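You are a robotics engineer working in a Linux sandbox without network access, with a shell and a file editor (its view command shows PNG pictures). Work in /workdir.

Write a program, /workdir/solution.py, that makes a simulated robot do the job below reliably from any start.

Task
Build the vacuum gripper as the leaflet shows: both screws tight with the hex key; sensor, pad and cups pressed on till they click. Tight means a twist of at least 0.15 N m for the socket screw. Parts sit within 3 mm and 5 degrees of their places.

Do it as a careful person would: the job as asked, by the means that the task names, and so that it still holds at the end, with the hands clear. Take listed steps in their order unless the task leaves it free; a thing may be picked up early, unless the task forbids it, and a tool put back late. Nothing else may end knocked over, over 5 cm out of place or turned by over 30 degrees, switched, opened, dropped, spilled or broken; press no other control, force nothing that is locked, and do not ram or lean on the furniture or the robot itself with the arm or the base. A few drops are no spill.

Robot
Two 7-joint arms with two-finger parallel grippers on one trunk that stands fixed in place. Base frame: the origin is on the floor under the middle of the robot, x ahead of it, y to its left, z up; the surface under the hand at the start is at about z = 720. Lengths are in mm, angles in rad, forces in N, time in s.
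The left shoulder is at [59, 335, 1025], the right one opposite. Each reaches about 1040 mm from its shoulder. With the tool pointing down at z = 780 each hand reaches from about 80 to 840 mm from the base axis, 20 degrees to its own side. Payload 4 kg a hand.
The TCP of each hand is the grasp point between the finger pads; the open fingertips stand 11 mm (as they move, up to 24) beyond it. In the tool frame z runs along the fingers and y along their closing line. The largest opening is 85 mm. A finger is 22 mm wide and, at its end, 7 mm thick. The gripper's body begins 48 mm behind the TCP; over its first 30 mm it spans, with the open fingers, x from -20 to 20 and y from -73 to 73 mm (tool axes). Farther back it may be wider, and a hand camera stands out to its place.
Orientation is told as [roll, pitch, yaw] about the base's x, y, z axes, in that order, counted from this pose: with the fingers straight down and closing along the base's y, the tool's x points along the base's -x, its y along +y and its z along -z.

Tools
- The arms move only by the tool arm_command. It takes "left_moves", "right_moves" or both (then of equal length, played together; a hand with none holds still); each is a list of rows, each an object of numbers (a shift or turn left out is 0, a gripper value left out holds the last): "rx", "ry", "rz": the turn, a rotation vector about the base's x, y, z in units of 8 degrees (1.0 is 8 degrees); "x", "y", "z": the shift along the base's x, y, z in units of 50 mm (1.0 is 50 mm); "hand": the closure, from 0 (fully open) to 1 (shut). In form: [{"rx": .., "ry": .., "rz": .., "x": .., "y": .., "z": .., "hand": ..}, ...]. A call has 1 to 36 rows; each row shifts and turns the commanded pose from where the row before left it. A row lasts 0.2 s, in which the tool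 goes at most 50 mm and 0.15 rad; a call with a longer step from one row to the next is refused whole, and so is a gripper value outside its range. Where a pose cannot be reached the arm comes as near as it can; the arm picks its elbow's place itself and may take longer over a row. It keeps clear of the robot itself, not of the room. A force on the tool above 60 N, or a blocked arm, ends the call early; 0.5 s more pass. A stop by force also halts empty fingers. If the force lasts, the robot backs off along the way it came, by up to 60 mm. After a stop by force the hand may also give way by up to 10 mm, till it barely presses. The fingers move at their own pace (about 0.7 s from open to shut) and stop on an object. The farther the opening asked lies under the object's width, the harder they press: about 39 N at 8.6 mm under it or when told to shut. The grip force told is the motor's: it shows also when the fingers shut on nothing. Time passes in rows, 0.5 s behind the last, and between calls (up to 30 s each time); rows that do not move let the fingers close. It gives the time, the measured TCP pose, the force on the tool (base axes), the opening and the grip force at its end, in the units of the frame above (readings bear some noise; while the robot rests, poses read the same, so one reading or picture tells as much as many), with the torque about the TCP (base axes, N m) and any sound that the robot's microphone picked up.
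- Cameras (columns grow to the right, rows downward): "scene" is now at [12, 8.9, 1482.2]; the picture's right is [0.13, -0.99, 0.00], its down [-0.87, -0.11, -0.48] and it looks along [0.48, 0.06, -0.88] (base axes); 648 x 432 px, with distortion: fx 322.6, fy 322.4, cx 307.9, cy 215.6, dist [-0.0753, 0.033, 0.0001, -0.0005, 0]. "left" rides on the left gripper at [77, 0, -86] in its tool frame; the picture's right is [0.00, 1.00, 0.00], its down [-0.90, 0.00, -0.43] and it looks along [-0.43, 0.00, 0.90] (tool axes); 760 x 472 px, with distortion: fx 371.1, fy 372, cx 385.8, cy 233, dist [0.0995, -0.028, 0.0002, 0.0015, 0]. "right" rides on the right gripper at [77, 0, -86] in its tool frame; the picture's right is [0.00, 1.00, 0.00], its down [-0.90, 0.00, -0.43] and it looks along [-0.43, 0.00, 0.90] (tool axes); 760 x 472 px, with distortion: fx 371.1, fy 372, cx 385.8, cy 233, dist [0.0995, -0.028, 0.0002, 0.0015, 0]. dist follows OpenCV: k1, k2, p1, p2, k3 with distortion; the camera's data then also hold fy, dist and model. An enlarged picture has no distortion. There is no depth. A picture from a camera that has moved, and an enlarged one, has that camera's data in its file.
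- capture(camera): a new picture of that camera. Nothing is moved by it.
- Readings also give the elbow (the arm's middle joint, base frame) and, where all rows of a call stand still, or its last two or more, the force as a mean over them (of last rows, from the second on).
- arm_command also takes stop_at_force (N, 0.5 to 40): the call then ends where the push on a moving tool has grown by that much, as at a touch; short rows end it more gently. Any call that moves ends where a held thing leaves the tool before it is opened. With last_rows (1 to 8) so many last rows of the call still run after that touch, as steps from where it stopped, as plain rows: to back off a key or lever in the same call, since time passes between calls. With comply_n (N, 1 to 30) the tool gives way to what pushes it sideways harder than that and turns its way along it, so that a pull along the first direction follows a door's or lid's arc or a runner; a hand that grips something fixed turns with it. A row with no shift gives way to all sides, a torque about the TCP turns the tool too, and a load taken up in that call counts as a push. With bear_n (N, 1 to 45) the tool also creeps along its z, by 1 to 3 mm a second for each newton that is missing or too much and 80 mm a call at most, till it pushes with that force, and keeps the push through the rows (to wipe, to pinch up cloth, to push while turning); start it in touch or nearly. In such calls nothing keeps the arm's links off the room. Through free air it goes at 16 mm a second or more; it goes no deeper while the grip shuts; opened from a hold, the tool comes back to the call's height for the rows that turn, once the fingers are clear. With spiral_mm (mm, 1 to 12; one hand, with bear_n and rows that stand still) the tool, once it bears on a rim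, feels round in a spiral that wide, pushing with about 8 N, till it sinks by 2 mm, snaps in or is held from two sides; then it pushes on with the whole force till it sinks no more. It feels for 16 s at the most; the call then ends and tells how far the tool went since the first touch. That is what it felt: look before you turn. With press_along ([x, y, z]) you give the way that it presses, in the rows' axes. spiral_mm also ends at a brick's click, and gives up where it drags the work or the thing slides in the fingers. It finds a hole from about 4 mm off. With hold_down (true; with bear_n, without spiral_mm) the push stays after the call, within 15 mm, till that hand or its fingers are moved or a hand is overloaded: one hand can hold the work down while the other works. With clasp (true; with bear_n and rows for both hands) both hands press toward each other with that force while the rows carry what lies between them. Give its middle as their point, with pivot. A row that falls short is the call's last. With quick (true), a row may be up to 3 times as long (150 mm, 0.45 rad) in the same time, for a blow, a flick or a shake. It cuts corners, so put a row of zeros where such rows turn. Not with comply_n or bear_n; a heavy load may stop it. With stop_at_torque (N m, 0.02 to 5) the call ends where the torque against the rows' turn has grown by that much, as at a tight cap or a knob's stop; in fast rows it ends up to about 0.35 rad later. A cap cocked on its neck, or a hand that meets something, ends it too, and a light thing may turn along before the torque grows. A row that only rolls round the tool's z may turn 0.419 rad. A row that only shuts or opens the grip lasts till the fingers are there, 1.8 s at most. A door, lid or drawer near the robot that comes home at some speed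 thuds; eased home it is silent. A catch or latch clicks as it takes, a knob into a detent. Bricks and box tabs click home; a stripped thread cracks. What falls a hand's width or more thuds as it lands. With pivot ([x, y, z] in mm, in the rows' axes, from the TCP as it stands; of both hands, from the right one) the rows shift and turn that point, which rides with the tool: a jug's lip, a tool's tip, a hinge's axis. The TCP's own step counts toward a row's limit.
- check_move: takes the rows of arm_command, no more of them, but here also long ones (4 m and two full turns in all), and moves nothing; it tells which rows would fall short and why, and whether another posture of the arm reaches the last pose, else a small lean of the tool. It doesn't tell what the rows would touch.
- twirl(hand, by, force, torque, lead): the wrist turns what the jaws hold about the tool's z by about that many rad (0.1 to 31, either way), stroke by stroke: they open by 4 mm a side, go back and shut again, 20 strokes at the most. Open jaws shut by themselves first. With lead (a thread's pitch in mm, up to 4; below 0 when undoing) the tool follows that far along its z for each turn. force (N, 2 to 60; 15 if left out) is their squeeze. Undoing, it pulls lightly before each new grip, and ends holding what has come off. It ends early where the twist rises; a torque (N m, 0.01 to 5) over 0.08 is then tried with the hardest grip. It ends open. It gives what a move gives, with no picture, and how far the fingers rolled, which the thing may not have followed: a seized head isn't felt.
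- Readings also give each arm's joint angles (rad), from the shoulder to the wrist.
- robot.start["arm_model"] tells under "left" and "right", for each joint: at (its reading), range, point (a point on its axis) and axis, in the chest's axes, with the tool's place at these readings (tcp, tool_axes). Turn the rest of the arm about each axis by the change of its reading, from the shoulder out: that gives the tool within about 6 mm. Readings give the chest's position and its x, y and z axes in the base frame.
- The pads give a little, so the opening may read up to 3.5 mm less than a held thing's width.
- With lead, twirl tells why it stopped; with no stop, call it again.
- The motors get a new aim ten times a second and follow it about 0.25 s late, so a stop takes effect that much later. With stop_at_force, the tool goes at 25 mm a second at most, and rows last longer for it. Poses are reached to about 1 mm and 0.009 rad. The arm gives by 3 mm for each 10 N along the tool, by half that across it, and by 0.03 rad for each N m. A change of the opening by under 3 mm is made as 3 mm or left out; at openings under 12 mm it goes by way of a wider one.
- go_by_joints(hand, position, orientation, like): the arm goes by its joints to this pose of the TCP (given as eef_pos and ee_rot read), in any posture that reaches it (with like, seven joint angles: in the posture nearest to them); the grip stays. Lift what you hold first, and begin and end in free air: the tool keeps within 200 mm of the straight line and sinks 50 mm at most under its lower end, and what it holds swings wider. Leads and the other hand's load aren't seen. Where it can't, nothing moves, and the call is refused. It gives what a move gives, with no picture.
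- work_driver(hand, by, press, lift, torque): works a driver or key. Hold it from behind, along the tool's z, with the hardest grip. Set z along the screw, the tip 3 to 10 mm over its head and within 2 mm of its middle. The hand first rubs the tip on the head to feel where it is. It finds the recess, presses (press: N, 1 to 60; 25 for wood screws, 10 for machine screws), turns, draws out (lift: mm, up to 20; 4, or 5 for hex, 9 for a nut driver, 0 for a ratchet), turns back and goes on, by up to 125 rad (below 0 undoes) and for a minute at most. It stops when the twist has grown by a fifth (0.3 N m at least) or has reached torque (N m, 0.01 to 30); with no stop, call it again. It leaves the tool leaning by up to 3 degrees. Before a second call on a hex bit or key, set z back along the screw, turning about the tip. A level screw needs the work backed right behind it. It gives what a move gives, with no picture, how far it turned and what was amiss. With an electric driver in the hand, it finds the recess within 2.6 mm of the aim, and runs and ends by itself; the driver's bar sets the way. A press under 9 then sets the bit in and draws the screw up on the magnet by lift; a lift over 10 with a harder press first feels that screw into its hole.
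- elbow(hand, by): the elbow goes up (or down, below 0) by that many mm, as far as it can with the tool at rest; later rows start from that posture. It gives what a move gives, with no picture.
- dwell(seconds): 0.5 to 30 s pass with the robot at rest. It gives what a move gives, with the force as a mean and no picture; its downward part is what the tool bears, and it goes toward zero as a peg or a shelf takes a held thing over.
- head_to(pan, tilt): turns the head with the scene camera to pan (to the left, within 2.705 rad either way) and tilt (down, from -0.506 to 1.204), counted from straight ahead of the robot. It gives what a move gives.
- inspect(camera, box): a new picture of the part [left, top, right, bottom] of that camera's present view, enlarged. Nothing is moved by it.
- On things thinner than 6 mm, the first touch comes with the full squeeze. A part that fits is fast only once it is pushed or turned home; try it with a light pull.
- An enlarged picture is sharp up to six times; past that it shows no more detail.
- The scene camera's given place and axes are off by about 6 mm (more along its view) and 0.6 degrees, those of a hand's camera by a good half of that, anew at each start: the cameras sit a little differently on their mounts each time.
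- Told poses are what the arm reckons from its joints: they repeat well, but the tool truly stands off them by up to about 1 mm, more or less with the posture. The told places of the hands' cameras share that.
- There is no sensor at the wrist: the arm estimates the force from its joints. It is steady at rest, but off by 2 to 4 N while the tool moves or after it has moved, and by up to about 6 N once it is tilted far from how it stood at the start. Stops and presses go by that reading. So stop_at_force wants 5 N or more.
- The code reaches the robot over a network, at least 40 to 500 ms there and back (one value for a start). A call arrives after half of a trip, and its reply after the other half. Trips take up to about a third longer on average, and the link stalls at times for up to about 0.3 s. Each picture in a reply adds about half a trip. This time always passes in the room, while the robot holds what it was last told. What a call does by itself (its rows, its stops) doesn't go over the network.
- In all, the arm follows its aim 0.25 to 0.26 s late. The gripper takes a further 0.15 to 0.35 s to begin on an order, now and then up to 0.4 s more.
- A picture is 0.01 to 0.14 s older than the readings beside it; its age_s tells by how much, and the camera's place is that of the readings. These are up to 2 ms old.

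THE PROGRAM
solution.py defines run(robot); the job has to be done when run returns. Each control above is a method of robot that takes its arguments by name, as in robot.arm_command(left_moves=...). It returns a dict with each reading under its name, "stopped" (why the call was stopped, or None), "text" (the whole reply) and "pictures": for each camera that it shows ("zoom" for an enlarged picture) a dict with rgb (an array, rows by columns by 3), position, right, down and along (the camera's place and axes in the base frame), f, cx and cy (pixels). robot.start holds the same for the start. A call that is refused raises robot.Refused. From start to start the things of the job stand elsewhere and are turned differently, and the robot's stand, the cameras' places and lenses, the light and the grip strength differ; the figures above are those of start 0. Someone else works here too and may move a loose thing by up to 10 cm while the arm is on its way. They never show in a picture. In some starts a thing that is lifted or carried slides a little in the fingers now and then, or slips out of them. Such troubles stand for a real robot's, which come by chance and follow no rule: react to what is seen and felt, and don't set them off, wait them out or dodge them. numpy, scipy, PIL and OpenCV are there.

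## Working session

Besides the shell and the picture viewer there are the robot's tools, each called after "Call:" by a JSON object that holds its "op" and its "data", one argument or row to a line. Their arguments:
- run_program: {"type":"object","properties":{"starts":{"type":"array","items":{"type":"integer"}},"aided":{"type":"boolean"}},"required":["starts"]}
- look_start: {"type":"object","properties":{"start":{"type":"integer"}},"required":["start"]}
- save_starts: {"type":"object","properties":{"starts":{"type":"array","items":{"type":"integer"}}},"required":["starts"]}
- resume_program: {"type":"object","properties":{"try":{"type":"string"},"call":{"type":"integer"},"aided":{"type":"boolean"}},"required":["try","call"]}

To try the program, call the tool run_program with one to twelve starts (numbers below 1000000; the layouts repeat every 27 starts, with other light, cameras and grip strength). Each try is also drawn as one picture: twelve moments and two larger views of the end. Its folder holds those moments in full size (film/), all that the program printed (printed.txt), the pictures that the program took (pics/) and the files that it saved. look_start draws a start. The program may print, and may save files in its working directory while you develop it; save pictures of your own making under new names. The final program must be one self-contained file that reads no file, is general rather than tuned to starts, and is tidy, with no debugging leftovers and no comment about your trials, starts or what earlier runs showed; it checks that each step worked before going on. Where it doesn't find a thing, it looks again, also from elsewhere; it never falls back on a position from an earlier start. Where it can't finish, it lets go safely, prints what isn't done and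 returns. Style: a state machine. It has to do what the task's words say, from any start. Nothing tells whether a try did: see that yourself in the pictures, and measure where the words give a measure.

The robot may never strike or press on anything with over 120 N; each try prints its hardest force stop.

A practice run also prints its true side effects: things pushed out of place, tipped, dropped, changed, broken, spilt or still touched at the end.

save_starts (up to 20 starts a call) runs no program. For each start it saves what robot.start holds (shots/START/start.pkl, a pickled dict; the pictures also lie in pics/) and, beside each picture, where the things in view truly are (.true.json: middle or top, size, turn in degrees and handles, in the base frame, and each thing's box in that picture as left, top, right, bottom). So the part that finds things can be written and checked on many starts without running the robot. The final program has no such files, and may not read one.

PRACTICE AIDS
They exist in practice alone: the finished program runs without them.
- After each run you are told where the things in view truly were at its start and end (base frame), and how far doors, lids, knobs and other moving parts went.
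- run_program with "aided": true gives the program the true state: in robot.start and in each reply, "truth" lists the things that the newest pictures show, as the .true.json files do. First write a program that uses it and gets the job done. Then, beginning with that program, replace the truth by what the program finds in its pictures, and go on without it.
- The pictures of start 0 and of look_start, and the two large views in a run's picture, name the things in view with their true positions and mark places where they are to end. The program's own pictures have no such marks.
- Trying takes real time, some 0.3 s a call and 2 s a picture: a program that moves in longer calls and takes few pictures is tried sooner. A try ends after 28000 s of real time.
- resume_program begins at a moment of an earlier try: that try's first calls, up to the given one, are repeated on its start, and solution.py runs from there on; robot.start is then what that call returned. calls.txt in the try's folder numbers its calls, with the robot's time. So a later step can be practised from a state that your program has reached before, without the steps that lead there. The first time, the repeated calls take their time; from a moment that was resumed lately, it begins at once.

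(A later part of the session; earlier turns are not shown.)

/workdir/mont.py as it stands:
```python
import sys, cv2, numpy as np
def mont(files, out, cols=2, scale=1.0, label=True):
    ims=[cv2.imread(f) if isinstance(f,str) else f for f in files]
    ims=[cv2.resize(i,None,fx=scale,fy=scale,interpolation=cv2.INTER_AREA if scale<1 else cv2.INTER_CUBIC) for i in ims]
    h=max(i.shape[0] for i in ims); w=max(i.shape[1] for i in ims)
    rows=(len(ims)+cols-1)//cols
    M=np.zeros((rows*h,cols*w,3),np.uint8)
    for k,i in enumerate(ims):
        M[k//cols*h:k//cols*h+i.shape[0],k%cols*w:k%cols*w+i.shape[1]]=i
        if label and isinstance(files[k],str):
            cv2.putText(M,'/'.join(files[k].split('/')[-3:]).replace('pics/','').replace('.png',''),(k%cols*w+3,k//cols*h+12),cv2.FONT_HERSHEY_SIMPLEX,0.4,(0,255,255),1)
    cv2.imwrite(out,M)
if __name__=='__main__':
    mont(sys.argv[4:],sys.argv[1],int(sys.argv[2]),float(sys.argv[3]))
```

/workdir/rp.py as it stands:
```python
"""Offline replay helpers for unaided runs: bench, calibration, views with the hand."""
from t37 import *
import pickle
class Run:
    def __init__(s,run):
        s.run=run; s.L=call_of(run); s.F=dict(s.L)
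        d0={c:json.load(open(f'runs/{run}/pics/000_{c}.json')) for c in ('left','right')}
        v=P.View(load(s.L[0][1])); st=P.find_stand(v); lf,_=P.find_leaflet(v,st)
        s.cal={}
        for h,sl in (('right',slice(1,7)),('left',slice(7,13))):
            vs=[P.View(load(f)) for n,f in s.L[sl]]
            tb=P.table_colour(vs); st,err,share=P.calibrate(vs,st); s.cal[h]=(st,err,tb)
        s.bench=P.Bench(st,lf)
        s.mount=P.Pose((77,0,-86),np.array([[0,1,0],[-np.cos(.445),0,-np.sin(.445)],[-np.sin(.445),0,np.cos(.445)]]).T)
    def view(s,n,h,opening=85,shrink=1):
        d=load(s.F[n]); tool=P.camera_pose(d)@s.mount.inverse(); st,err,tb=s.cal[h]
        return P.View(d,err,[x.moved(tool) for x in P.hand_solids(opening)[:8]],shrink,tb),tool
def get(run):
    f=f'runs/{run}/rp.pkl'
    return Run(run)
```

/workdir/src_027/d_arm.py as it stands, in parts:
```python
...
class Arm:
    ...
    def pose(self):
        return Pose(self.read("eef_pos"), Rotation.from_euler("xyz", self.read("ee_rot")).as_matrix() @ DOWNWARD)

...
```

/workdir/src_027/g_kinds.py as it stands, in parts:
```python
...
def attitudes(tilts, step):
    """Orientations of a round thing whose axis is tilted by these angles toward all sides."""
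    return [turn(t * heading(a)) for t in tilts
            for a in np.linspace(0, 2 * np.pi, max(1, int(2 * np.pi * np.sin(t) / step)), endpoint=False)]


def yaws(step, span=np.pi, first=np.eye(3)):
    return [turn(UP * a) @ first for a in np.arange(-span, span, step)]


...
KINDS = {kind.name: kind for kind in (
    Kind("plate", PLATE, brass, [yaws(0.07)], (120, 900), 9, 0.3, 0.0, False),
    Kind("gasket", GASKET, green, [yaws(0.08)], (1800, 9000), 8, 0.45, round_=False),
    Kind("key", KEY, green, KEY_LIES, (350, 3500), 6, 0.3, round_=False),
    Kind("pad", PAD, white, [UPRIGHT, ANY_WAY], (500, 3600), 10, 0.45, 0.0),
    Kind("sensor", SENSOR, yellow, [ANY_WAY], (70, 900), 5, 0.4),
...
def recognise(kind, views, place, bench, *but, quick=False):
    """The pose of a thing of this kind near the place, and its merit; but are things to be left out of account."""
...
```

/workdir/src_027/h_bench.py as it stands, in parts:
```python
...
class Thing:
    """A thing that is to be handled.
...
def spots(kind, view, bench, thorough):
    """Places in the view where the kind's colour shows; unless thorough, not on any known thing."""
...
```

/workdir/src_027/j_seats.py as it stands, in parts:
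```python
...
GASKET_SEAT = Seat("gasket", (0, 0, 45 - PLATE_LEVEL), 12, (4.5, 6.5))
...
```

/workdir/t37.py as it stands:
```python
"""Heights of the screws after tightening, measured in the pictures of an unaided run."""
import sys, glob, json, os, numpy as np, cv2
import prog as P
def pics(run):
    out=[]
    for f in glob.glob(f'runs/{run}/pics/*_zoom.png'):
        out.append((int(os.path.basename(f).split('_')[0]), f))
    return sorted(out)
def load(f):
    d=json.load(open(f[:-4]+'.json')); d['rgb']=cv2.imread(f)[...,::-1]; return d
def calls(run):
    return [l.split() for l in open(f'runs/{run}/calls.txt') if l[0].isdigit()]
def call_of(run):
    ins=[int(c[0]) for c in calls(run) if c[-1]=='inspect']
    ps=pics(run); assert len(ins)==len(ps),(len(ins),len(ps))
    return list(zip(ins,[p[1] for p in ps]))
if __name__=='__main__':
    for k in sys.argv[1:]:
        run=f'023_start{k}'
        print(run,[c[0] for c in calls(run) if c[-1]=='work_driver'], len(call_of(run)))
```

Call:
{"op": "run_program", "data": {
  "starts": [11098,44498,77898,111298,144699,178099,211503,244905,278306,311707,345107,378508]
}}

```text
start 11098: the program ran to its end; ended at 2382 s after 1396 calls; force stops 0; side effects: none; picture: runs/027_start11098/film.png
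truly, at the start (base frame, mm): flange gasket middle [534.0, -188.0, 736.0], turned -92.0 degrees; gripper plate middle [467.0, -116.0, 748.0], turned 65.0 degrees; stem spring middle [632.0, -56.0, 728.0], turned -10.0 degrees; guide collar middle [534.0, 397.0, 725.0], turned -84.0 degrees; stem spring middle [611.0, 154.0, 734.0], turned -121.0 degrees; guide collar middle [604.0, -114.0, 731.0], turned -179.0 degrees; stem spring middle [390.0, 140.0, 728.0], turned -28.0 degrees; guide collar middle [459.0, 47.0, 725.0], turned -109.0 degrees; stem spring middle [701.0, 202.0, 734.0], turned 84.0 degrees; guide collar middle [678.0, 299.0, 731.0], turned -101.0 degrees; lifting pad middle [698.0, -9.0, 733.0], turned 159.0 degrees; cell sensor middle [670.0, 69.0, 728.0], turned 39.0 degrees; socket screw middle [500.0, -306.0, 725.0], turned 115.0 degrees; socket screw middle [647.0, -89.0, 725.0], turned 62.0 degrees; suction cup middle [609.0, 398.0, 729.0], turned -134.0 degrees; suction cup middle [479.0, 95.0, 729.0], turned 130.0 degrees
truly, at the end (base frame, mm): flange gasket middle [595.0, 20.0, 767.0], turned -89.0 degrees; gripper plate middle [596.0, 18.0, 790.0], turned -90.0 degrees; stem spring middle [645.0, -30.0, 785.0], turned -78.0 degrees; guide collar middle [545.0, -29.0, 798.0], turned -103.0 degrees; stem spring middle [645.0, 70.0, 785.0], turned 170.0 degrees; guide collar middle [646.0, 70.0, 798.0], turned -173.0 degrees; stem spring middle [546.0, 71.0, 785.0], turned -23.0 degrees; guide collar middle [645.0, -30.0, 798.0], turned -126.0 degrees; stem spring middle [546.0, -30.0, 785.0], turned 41.0 degrees; guide collar middle [546.0, 70.0, 798.0], turned -129.0 degrees; lifting pad middle [596.0, 20.0, 803.0], turned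 163.0 degrees; cell sensor middle [595.0, -33.0, 782.0], turned 111.0 degrees; socket screw middle [574.0, 20.0, 770.0], turned -41.0 degrees; socket screw middle [616.0, 20.0, 770.0], turned 72.0 degrees; suction cup middle [546.0, 70.0, 813.0], turned -167.0 degrees; suction cup middle [645.0, -30.0, 813.0], turned 117.0 degrees
check: the screw at (21, 0) does not sit right
lay_down: the fingers have closed further on the part
tighten: the fingers have closed further on the part
pick: something is in the way of the fingers at the key
pick: something is in the way of the fingers at the key
pick: something is in the way of the fingers at the key
return_key: the key does not go into its place
pick: the fingers did not get the key
pick: the fingers have closed further on the part
pick: the fingers did not get the collar
The gripper is built.

start 44498: the program ran to its end; ended at 1271 s after 860 calls; force stops 0; side effects: none; picture: runs/027_start44498/film.png
truly, at the start (base frame, mm): flange gasket middle [559.0, -189.0, 734.0], turned -90.0 degrees; gripper plate middle [605.0, -50.0, 748.0], turned 178.0 degrees; stem spring middle [714.0, 94.0, 728.0], turned 28.0 degrees; guide collar middle [398.0, 85.0, 725.0], turned -151.0 degrees; stem spring middle [464.0, 208.0, 728.0], turned 105.0 degrees; guide collar middle [661.0, -220.0, 731.0], turned 33.0 degrees; stem spring middle [829.0, 244.0, 728.0], turned 96.0 degrees; guide collar middle [698.0, 196.0, 731.0], turned 16.0 degrees; stem spring middle [442.0, -11.0, 728.0], turned 108.0 degrees; guide collar middle [466.0, 105.0, 725.0], turned -18.0 degrees; lifting pad middle [699.0, 421.0, 733.0], turned -137.0 degrees; cell sensor middle [674.0, 52.0, 728.0], turned 172.0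 degrees; socket screw middle [660.0, -336.0, 725.0], turned 1.0 degrees; socket screw middle [652.0, -139.0, 731.0], turned 37.0 degrees; suction cup middle [514.0, 170.0, 735.0], turned -98.0 degrees; suction cup middle [505.0, 57.0, 729.0], turned 64.0 degrees
truly, at the end (base frame, mm): flange gasket middle [595.0, 20.0, 767.0], turned -90.0 degrees; gripper plate middle [634.0, -63.0, 774.0], turned -130.0 degrees; stem spring middle [714.0, 94.0, 728.0], turned 28.0 degrees; guide collar middle [398.0, 85.0, 725.0], turned -151.0 degrees; stem spring middle [464.0, 208.0, 728.0], turned 105.0 degrees; guide collar middle [661.0, -220.0, 731.0], turned 33.0 degrees; stem spring middle [829.0, 244.0, 728.0], turned 96.0 degrees; guide collar middle [698.0, 196.0, 731.0], turned 16.0 degrees; stem spring middle [442.0, -11.0, 728.0], turned 108.0 degrees; guide collar middle [466.0, 105.0, 725.0], turned -18.0 degrees; lifting pad middle [699.0, 421.0, 733.0], turned -137.0 degrees; cell sensor middle [674.0, 52.0, 728.0], turned 172.0 degrees; socket screw middle [660.0, -336.0, 725.0], turned 1.0 degrees; socket screw middle [654.0, -141.0, 731.0], turned 33.0 degrees; suction cup middle [514.0, 170.0, 735.0], turned -98.0 degrees; suction cup middle [505.0, 57.0, 729.0], turned 64.0 degrees
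insert: the fingers have closed further on the part
no plate is found
Not done: plate, screw at (21, 0), screw at (-21, 0), sensor at (0, -53), pad, spring at (50, 50), spring at (50, -50), spring at (-50, 50), spring at (-50, -50), collar at (50, 50), collar at (50, -50), collar at (-50, 50), collar at (-50, -50), cup at (50, 50), cup at (50, -50), cup at (-50, 50), cup at (-50, -50), tightening the screw at (21, 0), tightening the screw at (-21, 0)

start 77898: the program ran to its end; ended at 1919 s after 1053 calls; force stops 0; side effects: none; picture: runs/027_start77898/film.png
truly, at the start (base frame, mm): flange gasket middle [525.0, -280.0, 736.0], turned -90.0 degrees; gripper plate middle [625.0, -223.0, 750.0], turned 32.0 degrees; stem spring middle [582.0, 91.0, 734.0], turned -19.0 degrees; guide collar middle [712.0, 44.0, 728.0], turned -92.0 degrees; stem spring middle [568.0, 279.0, 728.0], turned -35.0 degrees; guide collar middle [641.0, 30.0, 729.0], turned -177.0 degrees; stem spring middle [506.0, -20.0, 728.0], turned -177.0 degrees; guide collar middle [493.0, -133.0, 725.0], turned -109.0 degrees; stem spring middle [549.0, 126.0, 734.0], turned 153.0 degrees; guide collar middle [587.0, 157.0, 731.0], turned -162.0 degrees; lifting pad middle [723.0, 210.0, 737.0], turned -88.0 degrees; cell sensor middle [484.0, 18.0, 728.0], turned -176.0 degrees; socket screw middle [654.0, -512.0, 725.0], turned -10.0 degrees; socket screw middle [489.0, -370.0, 725.0], turned 172.0 degrees; suction cup middle [373.0, 52.0, 729.0], turned -155.0 degrees; suction cup middle [529.0, 83.0, 735.0], turned 46.0 degrees
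truly, at the end (base frame, mm): flange gasket middle [595.0, -80.0, 767.0], turned -90.0 degrees; gripper plate middle [595.0, -82.0, 790.0], turned -90.0 degrees; stem spring middle [645.0, -30.0, 785.0], turned -91.0 degrees; guide collar middle [545.0, -31.0, 798.0], turned -65.0 degrees; stem spring middle [545.0, -130.0, 785.0], turned -68.0 degrees; guide collar middle [645.0, -30.0, 798.0], turned -165.0 degrees; stem spring middle [645.0, -130.0, 785.0], turned -153.0 degrees; guide collar middle [644.0, -131.0, 798.0], turned -89.0 degrees; stem spring middle [545.0, -30.0, 785.0], turned 126.0 degrees; guide collar middle [545.0, -130.0, 798.0], turned 170.0 degrees; lifting pad middle [595.0, -80.0, 803.0], turned 157.0 degrees; cell sensor middle [595.0, -133.0, 782.0], turned 79.0 degrees; socket screw middle [574.0, -80.0, 770.0], turned 95.0 degrees; suction cup middle [545.0, -30.0, 813.0], turned -172.0 degrees; suction cup middle [645.0, -130.0, 813.0], turned -9.0 degrees; suction cup middle [645.0, -30.0, 813.0], turned -102.0 degrees
check: the screw at (-21, 0) does not sit right
The gripper is built.

start 111298: the program ran to its end; ended at 2187 s after 1049 calls; force stops 0; side effects: none; picture: runs/027_start111298/film.png
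truly, at the start (base frame, mm): flange gasket middle [523.0, -237.0, 736.0], turned -91.0 degrees; gripper plate middle [648.0, -232.0, 755.0], turned -94.0 degrees; stem spring middle [663.0, 162.0, 734.0], turned 97.0 degrees; guide collar middle [655.0, 9.0, 728.0], turned 89.0 degrees; stem spring middle [507.0, 41.0, 728.0], turned -97.0 degrees; guide collar middle [708.0, 32.0, 725.0], turned -91.0 degrees; stem spring middle [550.0, -57.0, 736.0], turned -124.0 degrees; guide collar middle [506.0, -88.0, 725.0], turned -61.0 degrees; stem spring middle [425.0, 27.0, 728.0], turned -61.0 degrees; guide collar middle [442.0, 68.0, 725.0], turned -62.0 degrees; lifting pad middle [704.0, 309.0, 737.0], turned 149.0 degrees; cell sensor middle [595.0, 339.0, 728.0], turned -150.0 degrees; socket screw middle [449.0, -320.0, 725.0], turned 172.0 degrees; socket screw middle [628.0, -356.0, 725.0], turned 144.0 degrees; suction cup middle [377.0, 74.0, 729.0], turned 13.0 degrees; suction cup middle [477.0, -14.0, 729.0], turned -84.0 degrees
truly, at the end (base frame, mm): flange gasket middle [595.0, -30.0, 767.0], turned -90.0 degrees; gripper plate middle [595.0, -32.0, 790.0], turned -90.0 degrees; stem spring middle [645.0, -81.0, 785.0], turned 118.0 degrees; guide collar middle [545.0, -81.0, 798.0], turned 13.0 degrees; stem spring middle [645.0, 20.0, 785.0], turned -120.0 degrees; guide collar middle [645.0, 20.0, 798.0], turned -117.0 degrees; stem spring middle [545.0, -81.0, 785.0], turned -88.0 degrees; guide collar middle [645.0, -80.0, 798.0], turned -37.0 degrees; stem spring middle [545.0, 19.0, 785.0], turned -61.0 degrees; guide collar middle [544.0, 19.0, 798.0], turned -58.0 degrees; lifting pad middle [595.0, -31.0, 803.0], turned 39.0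 degrees; cell sensor middle [595.0, -84.0, 782.0], turned -55.0 degrees; socket screw middle [616.0, -30.0, 770.0], turned -64.0 degrees; socket screw middle [574.0, -30.0, 770.0], turned 122.0 degrees; suction cup middle [544.0, 19.0, 813.0], turned -8.0 degrees; suction cup middle [645.0, -80.0, 813.0], turned -89.0 degrees
The gripper is built.

start 144699: the program ran to its end; ended at 2053 s after 1041 calls; force stops 0; side effects: none; picture: runs/027_start144699/film.png
truly, at the start (base frame, mm): flange gasket middle [575.0, -330.0, 736.0], turned -90.0 degrees; gripper plate middle [690.0, -332.0, 755.0], turned -90.0 degrees; stem spring middle [810.0, 137.0, 728.0], turned -147.0 degrees; guide collar middle [525.0, -138.0, 725.0], turned 142.0 degrees; stem spring middle [472.0, 54.0, 728.0], turned 18.0 degrees; guide collar middle [601.0, -128.0, 733.0], turned 85.0 degrees; stem spring middle [702.0, 138.0, 734.0], turned 140.0 degrees; guide collar middle [399.0, 61.0, 725.0], turned 35.0 degrees; stem spring middle [696.0, 87.0, 734.0], turned -86.0 degrees; guide collar middle [463.0, -97.0, 725.0], turned -139.0 degrees; lifting pad middle [630.0, -15.0, 739.0], turned 24.0 degrees; cell sensor middle [585.0, -213.0, 728.0], turned 42.0 degrees; socket screw middle [679.0, -250.0, 725.0], turned -26.0 degrees; socket screw middle [505.0, -224.0, 725.0], turned 117.0 degrees; suction cup middle [732.0, -147.0, 729.0], turned -32.0 degrees; suction cup middle [435.0, 112.0, 729.0], turned -45.0 degrees
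truly, at the end (base frame, mm): flange gasket middle [645.0, -130.0, 767.0], turned -90.0 degrees; gripper plate middle [645.0, -132.0, 790.0], turned -90.0 degrees; stem spring middle [596.0, -180.0, 785.0], turned -144.0 degrees; guide collar middle [695.0, -80.0, 798.0], turned 132.0 degrees; stem spring middle [596.0, -80.0, 785.0], turned 18.0 degrees; guide collar middle [596.0, -181.0, 798.0], turned 97.0 degrees; stem spring middle [696.0, -180.0, 785.0], turned 101.0 degrees; guide collar middle [595.0, -81.0, 798.0], turned 2.0 degrees; stem spring middle [695.0, -80.0, 785.0], turned -73.0 degrees; guide collar middle [696.0, -180.0, 798.0], turned -171.0 degrees; lifting pad middle [645.0, -130.0, 803.0], turned 2.0 degrees; cell sensor middle [646.0, -183.0, 782.0], turned -121.0 degrees; socket screw middle [624.0, -130.0, 770.0], turned 171.0 degrees; socket screw middle [666.0, -130.0, 770.0], turned 145.0 degrees; suction cup middle [695.0, -180.0, 813.0], turned -16.0 degrees; suction cup middle [595.0, -181.0, 813.0], turned -72.0 degrees
The gripper is built.

start 178099: the program ran to its end; ended at 2370 s after 1060 calls; force stops 0; side effects: none; picture: runs/027_start178099/film.png
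truly, at the start (base frame, mm): flange gasket middle [544.0, -239.0, 736.0], turned -93.0 degrees; gripper plate middle [679.0, -345.0, 745.0], turned 119.0 degrees; stem spring middle [394.0, -106.0, 728.0], turned 137.0 degrees; guide collar middle [687.0, -78.0, 725.0], turned 150.0 degrees; stem spring middle [511.0, -14.0, 728.0], turned 162.0 degrees; guide collar middle [487.0, -150.0, 725.0], turned 30.0 degrees; stem spring middle [682.0, 0.0, 728.0], turned -78.0 degrees; guide collar middle [548.0, -51.0, 733.0], turned 94.0 degrees; stem spring middle [539.0, 134.0, 734.0], turned 122.0 degrees; guide collar middle [647.0, 215.0, 731.0], turned 35.0 degrees; lifting pad middle [799.0, 280.0, 733.0], turned -150.0 degrees; cell sensor middle [428.0, 34.0, 728.0], turned 125.0 degrees; socket screw middle [631.0, -127.0, 725.0], turned 14.0 degrees; socket screw middle [574.0, -108.0, 725.0], turned 81.0 degrees; suction cup middle [474.0, -46.0, 729.0], turned -1.0 degrees; suction cup middle [504.0, 27.0, 729.0], turned 149.0 degrees
truly, at the end (base frame, mm): flange gasket middle [595.0, -30.0, 767.0], turned -90.0 degrees; gripper plate middle [595.0, -32.0, 790.0], turned -90.0 degrees; stem spring middle [546.0, -81.0, 785.0], turned 167.0 degrees; guide collar middle [645.0, 20.0, 798.0], turned 165.0 degrees; stem spring middle [645.0, -80.0, 785.0], turned 136.0 degrees; guide collar middle [645.0, -80.0, 798.0], turned -38.0 degrees; stem spring middle [645.0, 19.0, 785.0], turned -96.0 degrees; guide collar middle [546.0, -81.0, 798.0], turned 40.0 degrees; stem spring middle [545.0, 19.0, 785.0], turned 123.0 degrees; guide collar middle [545.0, 19.0, 798.0], turned 7.0 degrees; lifting pad middle [595.0, -31.0, 803.0], turned -170.0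 degrees; cell sensor middle [595.0, -84.0, 782.0], turned -75.0 degrees; socket screw middle [574.0, -30.0, 770.0], turned -30.0 degrees; socket screw middle [616.0, -30.0, 770.0], turned 154.0 degrees; suction cup middle [645.0, -80.0, 813.0], turned -4.0 degrees; suction cup middle [545.0, 19.0, 813.0], turned 140.0 degrees
tighten: the screw at (21, 0) does not get tight
The gripper is built.

start 211503: the program ran to its end; ended at 2134 s after 1196 calls; force stops 0; side effects: none; picture: runs/027_start211503/film.png
truly, at the start (base frame, mm): flange gasket middle [528.0, -283.0, 736.0], turned -100.0 degrees; gripper plate middle [654.0, -280.0, 755.0], turned -92.0 degrees; stem spring middle [632.0, 84.0, 734.0], turned -68.0 degrees; guide collar middle [648.0, 178.0, 731.0], turned 100.0 degrees; stem spring middle [589.0, 275.0, 728.0], turned 81.0 degrees; guide collar middle [636.0, 125.0, 731.0], turned -171.0 degrees; stem spring middle [448.0, 267.0, 728.0], turned -42.0 degrees; guide collar middle [556.0, 120.0, 731.0], turned 84.0 degrees; stem spring middle [541.0, -180.0, 728.0], turned -41.0 degrees; guide collar middle [475.0, 212.0, 725.0], turned -20.0 degrees; lifting pad middle [476.0, -78.0, 733.0], turned -110.0 degrees; cell sensor middle [427.0, 131.0, 728.0], turned 36.0 degrees; socket screw middle [464.0, -170.0, 725.0], turned 166.0 degrees; socket screw middle [611.0, -412.0, 725.0], turned -21.0 degrees; suction cup middle [582.0, -187.0, 729.0], turned -100.0 degrees; suction cup middle [444.0, 61.0, 729.0], turned 62.0 degrees
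truly, at the end (base frame, mm): flange gasket middle [595.0, -81.0, 767.0], turned -91.0 degrees; gripper plate middle [595.0, -82.0, 790.0], turned -91.0 degrees; stem spring middle [645.0, -31.0, 785.0], turned -69.0 degrees; guide collar middle [545.0, -30.0, 798.0], turned 80.0 degrees; stem spring middle [544.0, -130.0, 785.0], turned 11.0 degrees; guide collar middle [646.0, -31.0, 798.0], turned 139.0 degrees; stem spring middle [545.0, -30.0, 785.0], turned -65.0 degrees; guide collar middle [644.0, -131.0, 798.0], turned 132.0 degrees; stem spring middle [644.0, -131.0, 785.0], turned -57.0 degrees; guide collar middle [544.0, -130.0, 798.0], turned -57.0 degrees; lifting pad middle [595.0, -81.0, 803.0], turned -127.0 degrees; cell sensor middle [594.0, -134.0, 782.0], turned 161.0 degrees; socket screw middle [616.0, -80.0, 770.0], turned 19.0 degrees; socket screw middle [574.0, -80.0, 770.0], turned -110.0 degrees; suction cup middle [644.0, -131.0, 813.0], turned -132.0 degrees; suction cup middle [545.0, -30.0, 813.0], turned -82.0 degrees
check: the screw at (21, 0) does not sit right
pick: the fingers have closed further on the part
fetch_key: the fingers have closed further on the part
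tighten: the key has slid in the fingers
tighten: the fingers have closed further on the part
pick: the sensor is not seen where it was
insert: the fingers have closed further on the part
The gripper is built.

start 244905: the program ran to its end; ended at 2277 s after 1271 calls; force stops 0; side effects: none; picture: runs/027_start244905/film.png
truly, at the start (base frame, mm): flange gasket middle [522.0, -272.0, 736.0], turned -88.0 degrees; gripper plate middle [666.0, -330.0, 750.0], turned 95.0 degrees; stem spring middle [488.0, -170.0, 728.0], turned 115.0 degrees; guide collar middle [705.0, -27.0, 725.0], turned -133.0 degrees; stem spring middle [790.0, 250.0, 728.0], turned -135.0 degrees; guide collar middle [505.0, 114.0, 731.0], turned -85.0 degrees; stem spring middle [625.0, 87.0, 734.0], turned -161.0 degrees; guide collar middle [448.0, 176.0, 725.0], turned 167.0 degrees; stem spring middle [395.0, -153.0, 728.0], turned -104.0 degrees; guide collar middle [412.0, -118.0, 725.0], turned -27.0 degrees; lifting pad middle [496.0, -54.0, 733.0], turned -157.0 degrees; cell sensor middle [756.0, 210.0, 728.0], turned -15.0 degrees; socket screw middle [627.0, -442.0, 725.0], turned -91.0 degrees; socket screw middle [519.0, -354.0, 728.0], turned -31.0 degrees; suction cup middle [684.0, -89.0, 729.0], turned -8.0 degrees; suction cup middle [725.0, 309.0, 729.0], turned -25.0 degrees
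truly, at the end (base frame, mm): flange gasket middle [595.0, -80.0, 767.0], turned -90.0 degrees; gripper plate middle [595.0, -83.0, 790.0], turned -90.0 degrees; stem spring middle [645.0, -130.0, 785.0], turned 118.0 degrees; guide collar middle [644.0, -30.0, 798.0], turned -114.0 degrees; stem spring middle [544.0, -31.0, 785.0], turned -175.0 degrees; guide collar middle [544.0, -31.0, 798.0], turned -111.0 degrees; stem spring middle [645.0, -30.0, 785.0], turned -126.0 degrees; guide collar middle [545.0, -131.0, 798.0], turned 149.0 degrees; stem spring middle [545.0, -131.0, 785.0], turned 179.0 degrees; guide collar middle [645.0, -130.0, 798.0], turned -29.0 degrees; lifting pad middle [595.0, -81.0, 803.0], turned -156.0 degrees; cell sensor middle [595.0, -134.0, 782.0], turned 166.0 degrees; socket screw middle [574.0, -80.0, 770.0], turned 144.0 degrees; socket screw middle [616.0, -80.0, 770.0], turned -52.0 degrees; suction cup middle [545.0, -131.0, 813.0], turned 42.0 degrees; suction cup middle [544.0, -31.0, 813.0], turned -55.0 degrees
pick: the sensor is not seen where it was
insert: the fingers have closed further on the part
The gripper is built.

start 278306: the program ran to its end; ended at 1866 s after 1012 calls; force stops 0; side effects: none; picture: runs/027_start278306/film.png
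truly, at the start (base frame, mm): flange gasket middle [575.0, -230.0, 736.0], turned -90.0 degrees; gripper plate middle [694.0, -253.0, 754.0], turned 71.0 degrees; stem spring middle [764.0, -13.0, 728.0], turned -63.0 degrees; guide collar middle [607.0, 248.0, 731.0], turned 96.0 degrees; stem spring middle [780.0, 237.0, 728.0], turned -145.0 degrees; guide collar middle [588.0, -45.0, 729.0], turned -52.0 degrees; stem spring middle [685.0, 150.0, 734.0], turned 140.0 degrees; guide collar middle [733.0, 66.0, 725.0], turned -164.0 degrees; stem spring middle [437.0, 115.0, 728.0], turned -65.0 degrees; guide collar middle [431.0, 212.0, 725.0], turned -61.0 degrees; lifting pad middle [633.0, 350.0, 733.0], turned 62.0 degrees; cell sensor middle [645.0, 46.0, 728.0], turned 53.0 degrees; socket screw middle [707.0, -441.0, 725.0], turned 155.0 degrees; socket screw middle [587.0, -322.0, 725.0], turned 106.0 degrees; suction cup middle [751.0, 106.0, 735.0], turned -136.0 degrees; suction cup middle [532.0, -22.0, 729.0], turned -168.0 degrees
truly, at the end (base frame, mm): flange gasket middle [645.0, -30.0, 767.0], turned -90.0 degrees; gripper plate middle [645.0, -31.0, 790.0], turned -90.0 degrees; stem spring middle [694.0, 21.0, 785.0], turned -103.0 degrees; guide collar middle [695.0, -79.0, 798.0], turned 71.0 degrees; stem spring middle [596.0, -80.0, 785.0], turned 170.0 degrees; guide collar middle [595.0, -80.0, 798.0], turned -78.0 degrees; stem spring middle [695.0, -79.0, 785.0], turned 129.0 degrees; guide collar middle [694.0, 21.0, 798.0], turned -106.0 degrees; stem spring middle [595.0, 21.0, 785.0], turned -75.0 degrees; guide collar middle [594.0, 20.0, 798.0], turned -59.0 degrees; lifting pad middle [645.0, -30.0, 803.0], turned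 34.0 degrees; cell sensor middle [645.0, -83.0, 782.0], turned 86.0 degrees; suction cup middle [694.0, 21.0, 813.0], turned -145.0 degrees; suction cup middle [695.0, -79.0, 813.0], turned -180.0 degrees; suction cup middle [594.0, 20.0, 813.0], turned -18.0 degrees; suction cup middle [595.0, -80.0, 813.0], turned 136.0 degrees
pick: the fingers did not get the collar
The gripper is built.

start 311707: the program ran to its end; ended at 2778 s after 1176 calls; force stops 0; side effects: none; picture: runs/027_start311707/film.png
truly, at the start (base frame, mm): flange gasket middle [657.0, -283.0, 734.0], turned -89.0 degrees; gripper plate middle [751.0, -169.0, 748.0], turned 12.0 degrees; stem spring middle [795.0, 288.0, 728.0], turned -63.0 degrees; guide collar middle [646.0, -73.0, 733.0], turned 7.0 degrees; stem spring middle [458.0, 115.0, 728.0], turned 148.0 degrees; guide collar middle [856.0, 269.0, 725.0], turned -101.0 degrees; stem spring middle [592.0, 78.0, 734.0], turned 66.0 degrees; guide collar middle [771.0, 146.0, 731.0], turned -23.0 degrees; stem spring middle [661.0, 285.0, 728.0], turned -101.0 degrees; guide collar middle [513.0, 153.0, 725.0], turned -8.0 degrees; lifting pad middle [692.0, 45.0, 739.0], turned -142.0 degrees; cell sensor middle [558.0, -172.0, 728.0], turned -2.0 degrees; socket screw middle [576.0, -449.0, 725.0], turned 99.0 degrees; socket screw middle [598.0, -216.0, 731.0], turned 166.0 degrees; suction cup middle [824.0, 85.0, 729.0], turned -53.0 degrees; suction cup middle [546.0, 114.0, 729.0], turned -87.0 degrees
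truly, at the end (base frame, mm): flange gasket middle [695.0, -80.0, 767.0], turned -90.0 degrees; gripper plate middle [695.0, -82.0, 790.0], turned -90.0 degrees; stem spring middle [645.0, -130.0, 785.0], turned 177.0 degrees; guide collar middle [745.0, -31.0, 798.0], turned 33.0 degrees; stem spring middle [745.0, -130.0, 785.0], turned 137.0 degrees; guide collar middle [644.0, -130.0, 798.0], turned -132.0 degrees; stem spring middle [745.0, -30.0, 785.0], turned 67.0 degrees; guide collar middle [745.0, -131.0, 798.0], turned -14.0 degrees; stem spring middle [646.0, -31.0, 785.0], turned -146.0 degrees; guide collar middle [645.0, -30.0, 798.0], turned -32.0 degrees; lifting pad middle [695.0, -80.0, 803.0], turned -148.0 degrees; cell sensor middle [695.0, -133.0, 782.0], turned -85.0 degrees; socket screw middle [674.0, -80.0, 770.0], turned 166.0 degrees; socket screw middle [716.0, -80.0, 770.0], turned -175.0 degrees; suction cup middle [645.0, -130.0, 813.0], turned 31.0 degrees; suction cup middle [645.0, -30.0, 813.0], turned -25.0 degrees
insert: the fingers have closed further on the part
insert: the fingers have closed further on the part
insert: the fingers have closed further on the part
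The gripper is built.

start 345107: the program ran to its end; ended at 2051 s after 1056 calls; force stops 0; side effects: none; picture: runs/027_start345107/film.png
truly, at the start (base frame, mm): flange gasket middle [639.0, -139.0, 733.0], turned -77.0 degrees; gripper plate middle [495.0, 62.0, 741.0], turned -46.0 degrees; stem spring middle [654.0, 301.0, 734.0], turned 54.0 degrees; guide collar middle [767.0, 46.0, 725.0], turned 3.0 degrees; stem spring middle [660.0, 213.0, 734.0], turned 24.0 degrees; guide collar middle [726.0, 135.0, 725.0], turned -113.0 degrees; stem spring middle [759.0, 95.0, 728.0], turned 38.0 degrees; guide collar middle [659.0, -56.0, 729.0], turned -31.0 degrees; stem spring middle [720.0, 265.0, 734.0], turned -115.0 degrees; guide collar middle [454.0, 256.0, 725.0], turned -44.0 degrees; lifting pad middle [452.0, 339.0, 733.0], turned 97.0 degrees; cell sensor middle [522.0, 404.0, 728.0], turned -42.0 degrees; socket screw middle [739.0, -282.0, 725.0], turned 23.0 degrees; socket screw middle [554.0, -219.0, 725.0], turned -33.0 degrees; suction cup middle [618.0, 433.0, 729.0], turned -40.0 degrees; suction cup middle [759.0, -30.0, 729.0], turned 111.0 degrees
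truly, at the end (base frame, mm): flange gasket middle [646.0, 70.0, 767.0], turned -90.0 degrees; gripper plate middle [645.0, 68.0, 790.0], turned -90.0 degrees; stem spring middle [596.0, 120.0, 785.0], turned -2.0 degrees; guide collar middle [696.0, 21.0, 798.0], turned -29.0 degrees; stem spring middle [696.0, 21.0, 785.0], turned 16.0 degrees; guide collar middle [695.0, 121.0, 798.0], turned -163.0 degrees; stem spring middle [695.0, 121.0, 785.0], turned 40.0 degrees; guide collar middle [595.0, 120.0, 798.0], turned -17.0 degrees; stem spring middle [596.0, 19.0, 785.0], turned -64.0 degrees; guide collar middle [596.0, 20.0, 798.0], turned -63.0 degrees; lifting pad middle [645.0, 70.0, 803.0], turned 25.0 degrees; cell sensor middle [646.0, 17.0, 782.0], turned -128.0 degrees; socket screw middle [666.0, 70.0, 770.0], turned 38.0 degrees; socket screw middle [624.0, 70.0, 770.0], turned -17.0 degrees; suction cup middle [595.0, 120.0, 813.0], turned -70.0 degrees; suction cup middle [695.0, 121.0, 813.0], turned 124.0 degrees
check: the screw at (21, 0) does not sit right
The gripper is built.

start 378508: the program ran to its end; ended at 2067 s after 1015 calls; force stops 0; side effects: none; picture: runs/027_start378508/film.png
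truly, at the start (base frame, mm): flange gasket middle [529.0, -232.0, 736.0], turned -86.0 degrees; gripper plate middle [669.0, -216.0, 754.0], turned -168.0 degrees; stem spring middle [405.0, 152.0, 728.0], turned 8.0 degrees; guide collar middle [451.0, -115.0, 725.0], turned 31.0 degrees; stem spring middle [684.0, 209.0, 734.0], turned -100.0 degrees; guide collar middle [515.0, 39.0, 725.0], turned 28.0 degrees; stem spring middle [546.0, 0.0, 736.0], turned -19.0 degrees; guide collar middle [531.0, -115.0, 725.0], turned -75.0 degrees; stem spring middle [704.0, 40.0, 728.0], turned -3.0 degrees; guide collar middle [476.0, 336.0, 725.0], turned -168.0 degrees; lifting pad middle [661.0, 374.0, 733.0], turned -6.0 degrees; cell sensor middle [737.0, 269.0, 728.0], turned -149.0 degrees; socket screw middle [667.0, -59.0, 725.0], turned -65.0 degrees; socket screw middle [531.0, -190.0, 739.0], turned 70.0 degrees; suction cup middle [626.0, 183.0, 735.0], turned -139.0 degrees; suction cup middle [634.0, 117.0, 735.0], turned 108.0 degrees
truly, at the end (base frame, mm): flange gasket middle [595.0, -30.0, 767.0], turned -89.0 degrees; gripper plate middle [595.0, -33.0, 790.0], turned -90.0 degrees; stem spring middle [546.0, 19.0, 785.0], turned 24.0 degrees; guide collar middle [545.0, 19.0, 798.0], turned 51.0 degrees; stem spring middle [546.0, -81.0, 785.0], turned -93.0 degrees; guide collar middle [646.0, 19.0, 798.0], turned 20.0 degrees; stem spring middle [646.0, -80.0, 785.0], turned -119.0 degrees; guide collar middle [646.0, -80.0, 798.0], turned -94.0 degrees; stem spring middle [645.0, 19.0, 785.0], turned -53.0 degrees; guide collar middle [545.0, -81.0, 798.0], turned 161.0 degrees; lifting pad middle [595.0, -31.0, 803.0], turned -43.0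 degrees; cell sensor middle [596.0, -84.0, 782.0], turned -56.0 degrees; socket screw middle [574.0, -30.0, 770.0], turned 157.0 degrees; socket screw middle [616.0, -30.0, 770.0], turned -33.0 degrees; suction cup middle [546.0, -81.0, 813.0], turned -95.0 degrees; suction cup middle [645.0, 19.0, 813.0], turned 73.0 degrees
pick: the screw is not seen where it was
pick: the fingers have closed further on the part
The gripper is built.
```

```bash
cd /workdir && cp solution.py solution_027.py
cat > t45.py <<'EOF'
from rp import *
from mont import mont
R=get('027_start44498')
print([ (n) for n,f in R.L][80:])
EOF
python3 t45.py; grep -v -E "arm_command$|dwell$|inspect$" runs/027_start44498/calls.txt | head; ls runs/027_start44498/film
```

```text
[256, 259, 262, 265, 268, 271, 274, 277, 280, 283, 286, 289, 292, 295, 298, 302, 305, 308, 316, 317, 324, 327, 339, 342, 345, 348, 351, 354, 357, 360, 363, 366, 369, 372, 375, 378, 381, 384, 387, 390, 393, 396, 399, 402, 405, 408, 411, 414, 417, 420, 423, 426, 429, 432, 435, 438, 441, 444, 447, 450, 453, 456, 459, 462, 465, 468, 471, 474, 477, 480, 483, 486, 490, 493, 496, 499, 502, 505, 508, 511, 514, 517, 520, 523, 526, 529, 532, 535, 538, 541, 544, 547, 550, 553, 556, 559, 562, 565, 568, 571, 574, 577, 580, 583, 587, 590, 593, 596, 599, 602, 605, 608, 611, 614, 617, 620, 623, 626, 629, 632, 635, 638, 641, 644, 647, 650, 653, 656, 659, 662, 665, 668, 671, 674, 677, 680, 684, 687, 690, 693, 696, 699, 702, 705, 708, 711, 714, 717, 720, 723, 726, 729, 732, 735, 738, 741, 744, 747, 750, 753, 756, 759, 762, 765, 768, 771, 774, 777, 780, 783, 786, 789, 792, 795, 798, 801, 805, 808, 811, 814, 817, 820, 823, 826, 829, 832, 835, 838, 841, 844, 847, 850, 853, 856, 859]
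12 24.7 s elbow
19 36.6 s elbow
33 56.6 s elbow
40 68.1 s elbow
44 73.1 s elbow
121 169.4 s elbow
165 262.5 s elbow
00_0s.png
01_37s.png
02_85s.png
03_132s.png
04_188s.png
05_310s.png
06_428s.png
07_672s.png
08_789s.png
09_928s.png
10_1146s.png
11_1271s.png
```

View /workdir/runs/027_start44498/film.png

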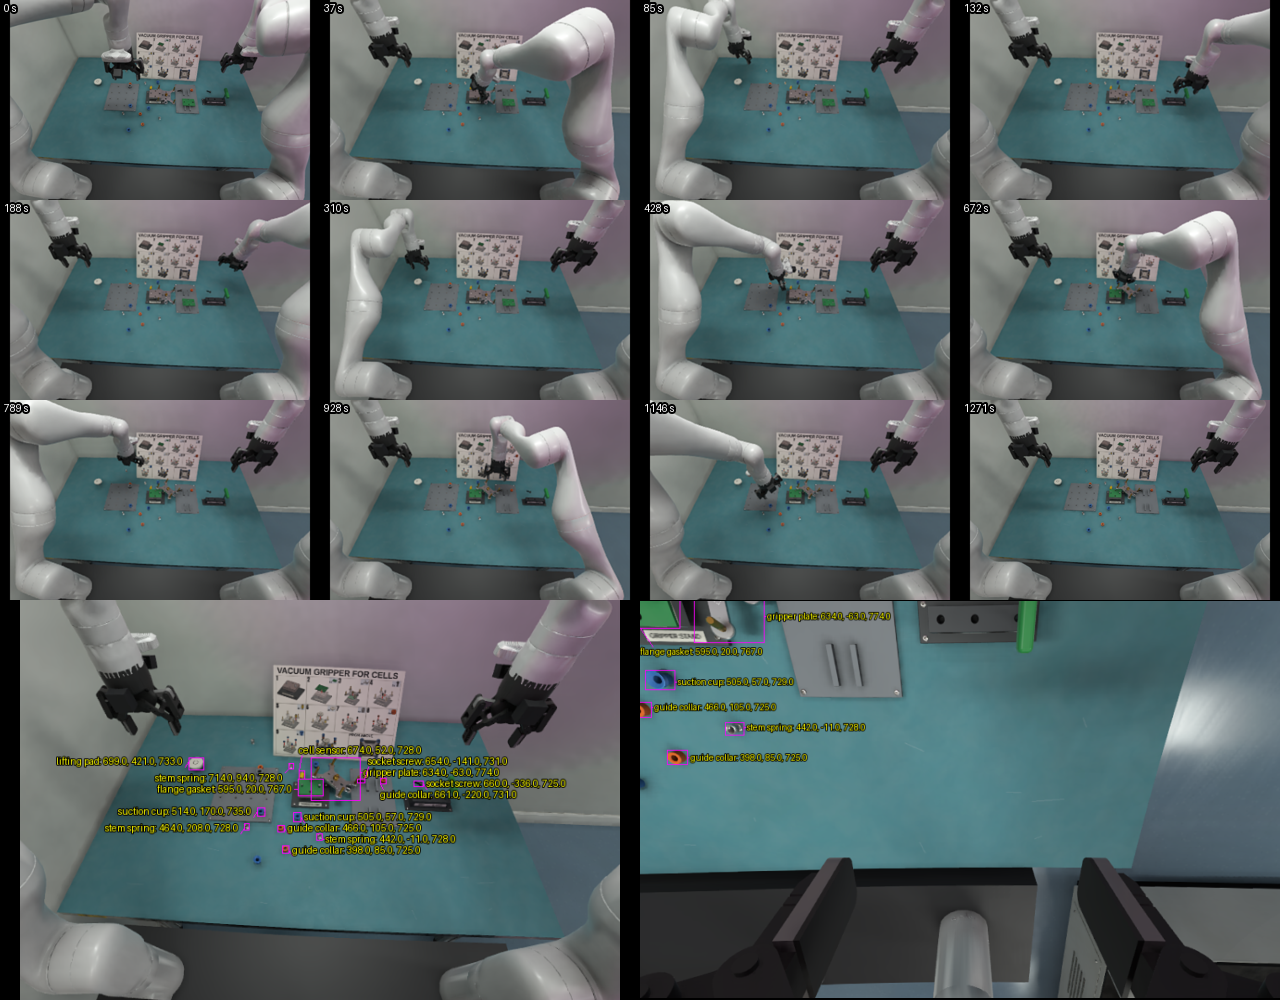

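```bash
cd /workdir && cat > t45.py <<'EOF'
from rp import *
from mont import mont
R=get('027_start44498')
ims=[]
for n in (324,327,339,342,345,348,351,354,357,360,363,366):
    im=cv2.imread(R.F[n]); cv2.putText(im,str(n),(5,40),0,1.4,(0,255,255),3); ims.append(im)
mont(ims,'v/b.png',4,0.55)
EOF
python3 t45.py; sed -n 325,341p runs/027_start44498/calls.txt
```

```text
325 511.9 s arm_command
326 512.9 s dwell
327 513.0 s inspect
328 515.5 s arm_command
329 516.5 s arm_command
330 517.8 s arm_command
331 518.9 s dwell
332 520.2 s arm_command
333 521.5 s arm_command
334 522.6 s dwell
335 523.9 s arm_command
336 525.3 s arm_command
337 527.1 s arm_command
338 528.2 s dwell
339 528.2 s inspect
340 530.9 s arm_command
341 531.9 s dwell
```

View /workdir/v/b.png

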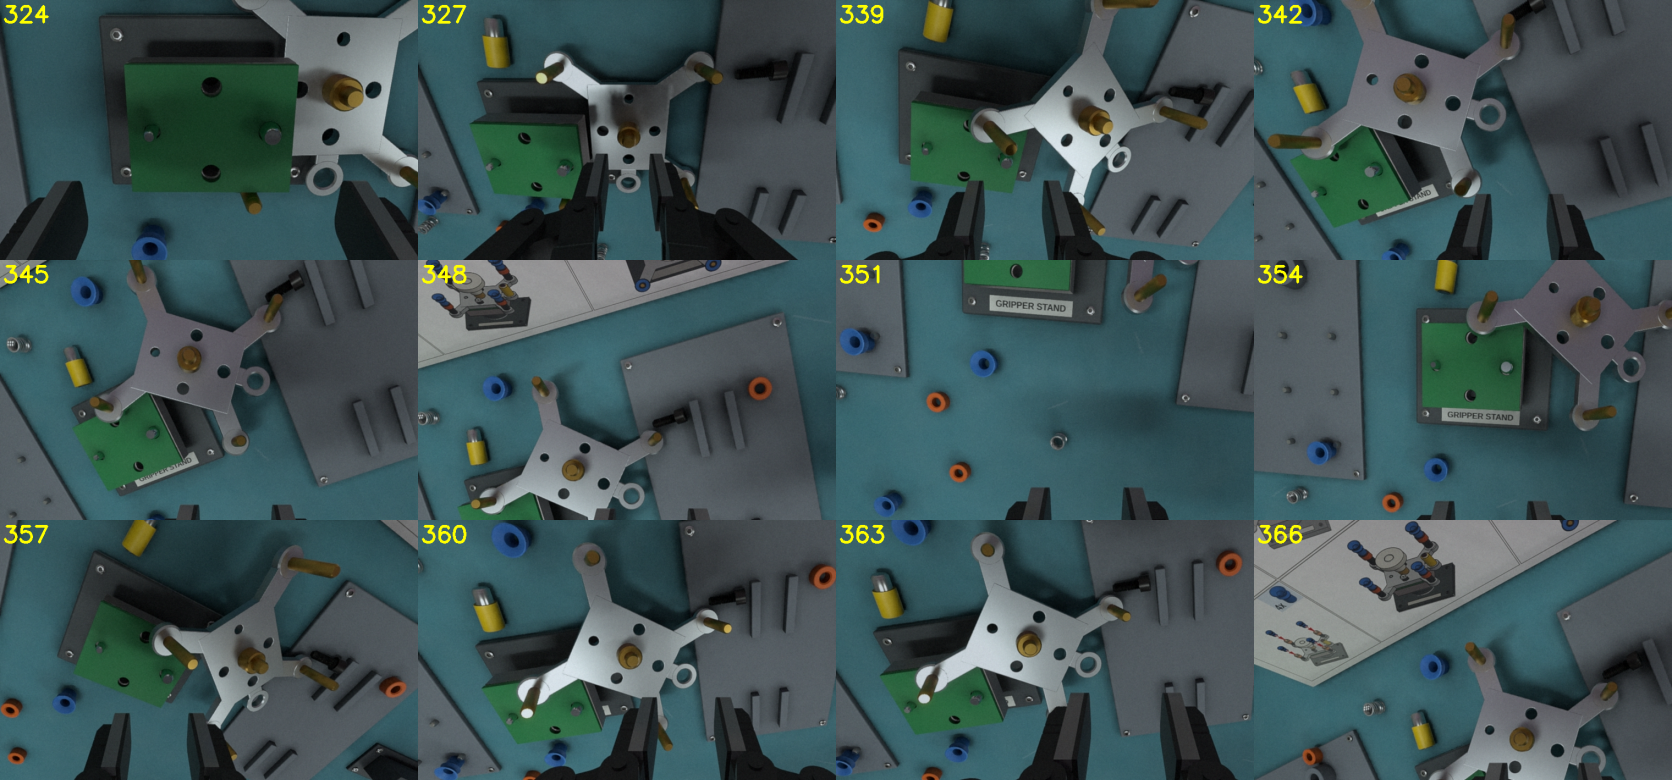

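```bash
cd /workdir && cat > t48.py <<'EOF'
from rp import *
import time
np.set_printoptions(precision=1,suppress=True)
R=get('027_start44498'); b=R.bench; st=R.cal['right'][0]; b.stand=st; pl=st+P.UP*P.PLATE_LEVEL
t=P.Thing(P.GASKET_SEAT.kind,P.GASKET_SEAT.pose(pl)); t.seat=P.GASKET_SEAT; b.things.append(t)
k=P.KINDS['plate']; level=k.lies[0]
def show(tag,pose,val,t0): print(tag,'%.2f'%val,pose and (pose(k.shape.middle),'tilt %.0f yaw %.0f'%(np.degrees(pose.tilt),np.degrees(pose.yaw))),'%.1fs'%(time.time()-t0),flush=True)
for name,lies in (('level',[level]),('tilted',[[T@Y for T in P.attitudes([0.3],0.3) for Y in P.yaws(0.1)]])):
    k.lies=lies; print(name,len(lies[0]))
    V=[R.view(n,'right',27)[0] for n in (339,342,345)]
    for place in ([634,-63,774],[620,-50,732]):
        t0=time.time(); show(('locate',place),*P.recognise(k,V[:2],np.array(place,float),b),t0)
    for n in (348,357,360):
        v=R.view(n,'right',27)[0]
        for place in P.spots(k,v,b,False):
            t0=time.time(); show((n,place),*P.recognise(k,[v],place,b,quick=True),t0)
EOF
python3 t48.py
```

```text
level 90
('locate', [634, -63, 774]) 0.00 None 3.0s
('locate', [620, -50, 732]) 0.00 None 2.3s
(348, array([667.1,  44.5, 741. ])) 0.00 None 1.2s
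(348, array([630.9, -49.4, 749. ])) 0.17 (array([632.3, -51.1, 760.3]), 'tilt 3 yaw -43') 1.2s
(357, array([669. ,  53.1, 741. ])) 0.00 None 1.2s
(357, array([708.1, -68.9, 741. ])) 0.00 None 1.0s
(357, array([625.6, -75.8, 741. ])) 0.00 None 1.1s
(360, array([670. ,  45.7, 741. ])) 0.00 None 1.2s
(360, array([618.5, -52.3, 741. ])) 0.00 None 1.1s
tilted 378
('locate', [634, -63, 774]) 0.65 (array([634.5, -60.6, 774. ]), 'tilt 22 yaw -36') 7.8s
('locate', [620, -50, 732]) 0.00 None 8.4s
(348, array([667.1,  44.5, 741. ])) 0.00 None 3.5s
(348, array([630.9, -49.4, 749. ])) 0.00 None 3.6s
(357, array([669. ,  53.1, 741. ])) 0.00 None 3.6s
(357, array([708.1, -68.9, 741. ])) 0.00 None 3.1s
(357, array([625.6, -75.8, 741. ])) 0.01 (array([624.6, -85.8, 740.5]), 'tilt 0 yaw 55') 3.4s
(360, array([670. ,  45.7, 741. ])) 0.00 None 3.3s
(360, array([618.5, -52.3, 741. ])) 0.00 None 3.2s
```

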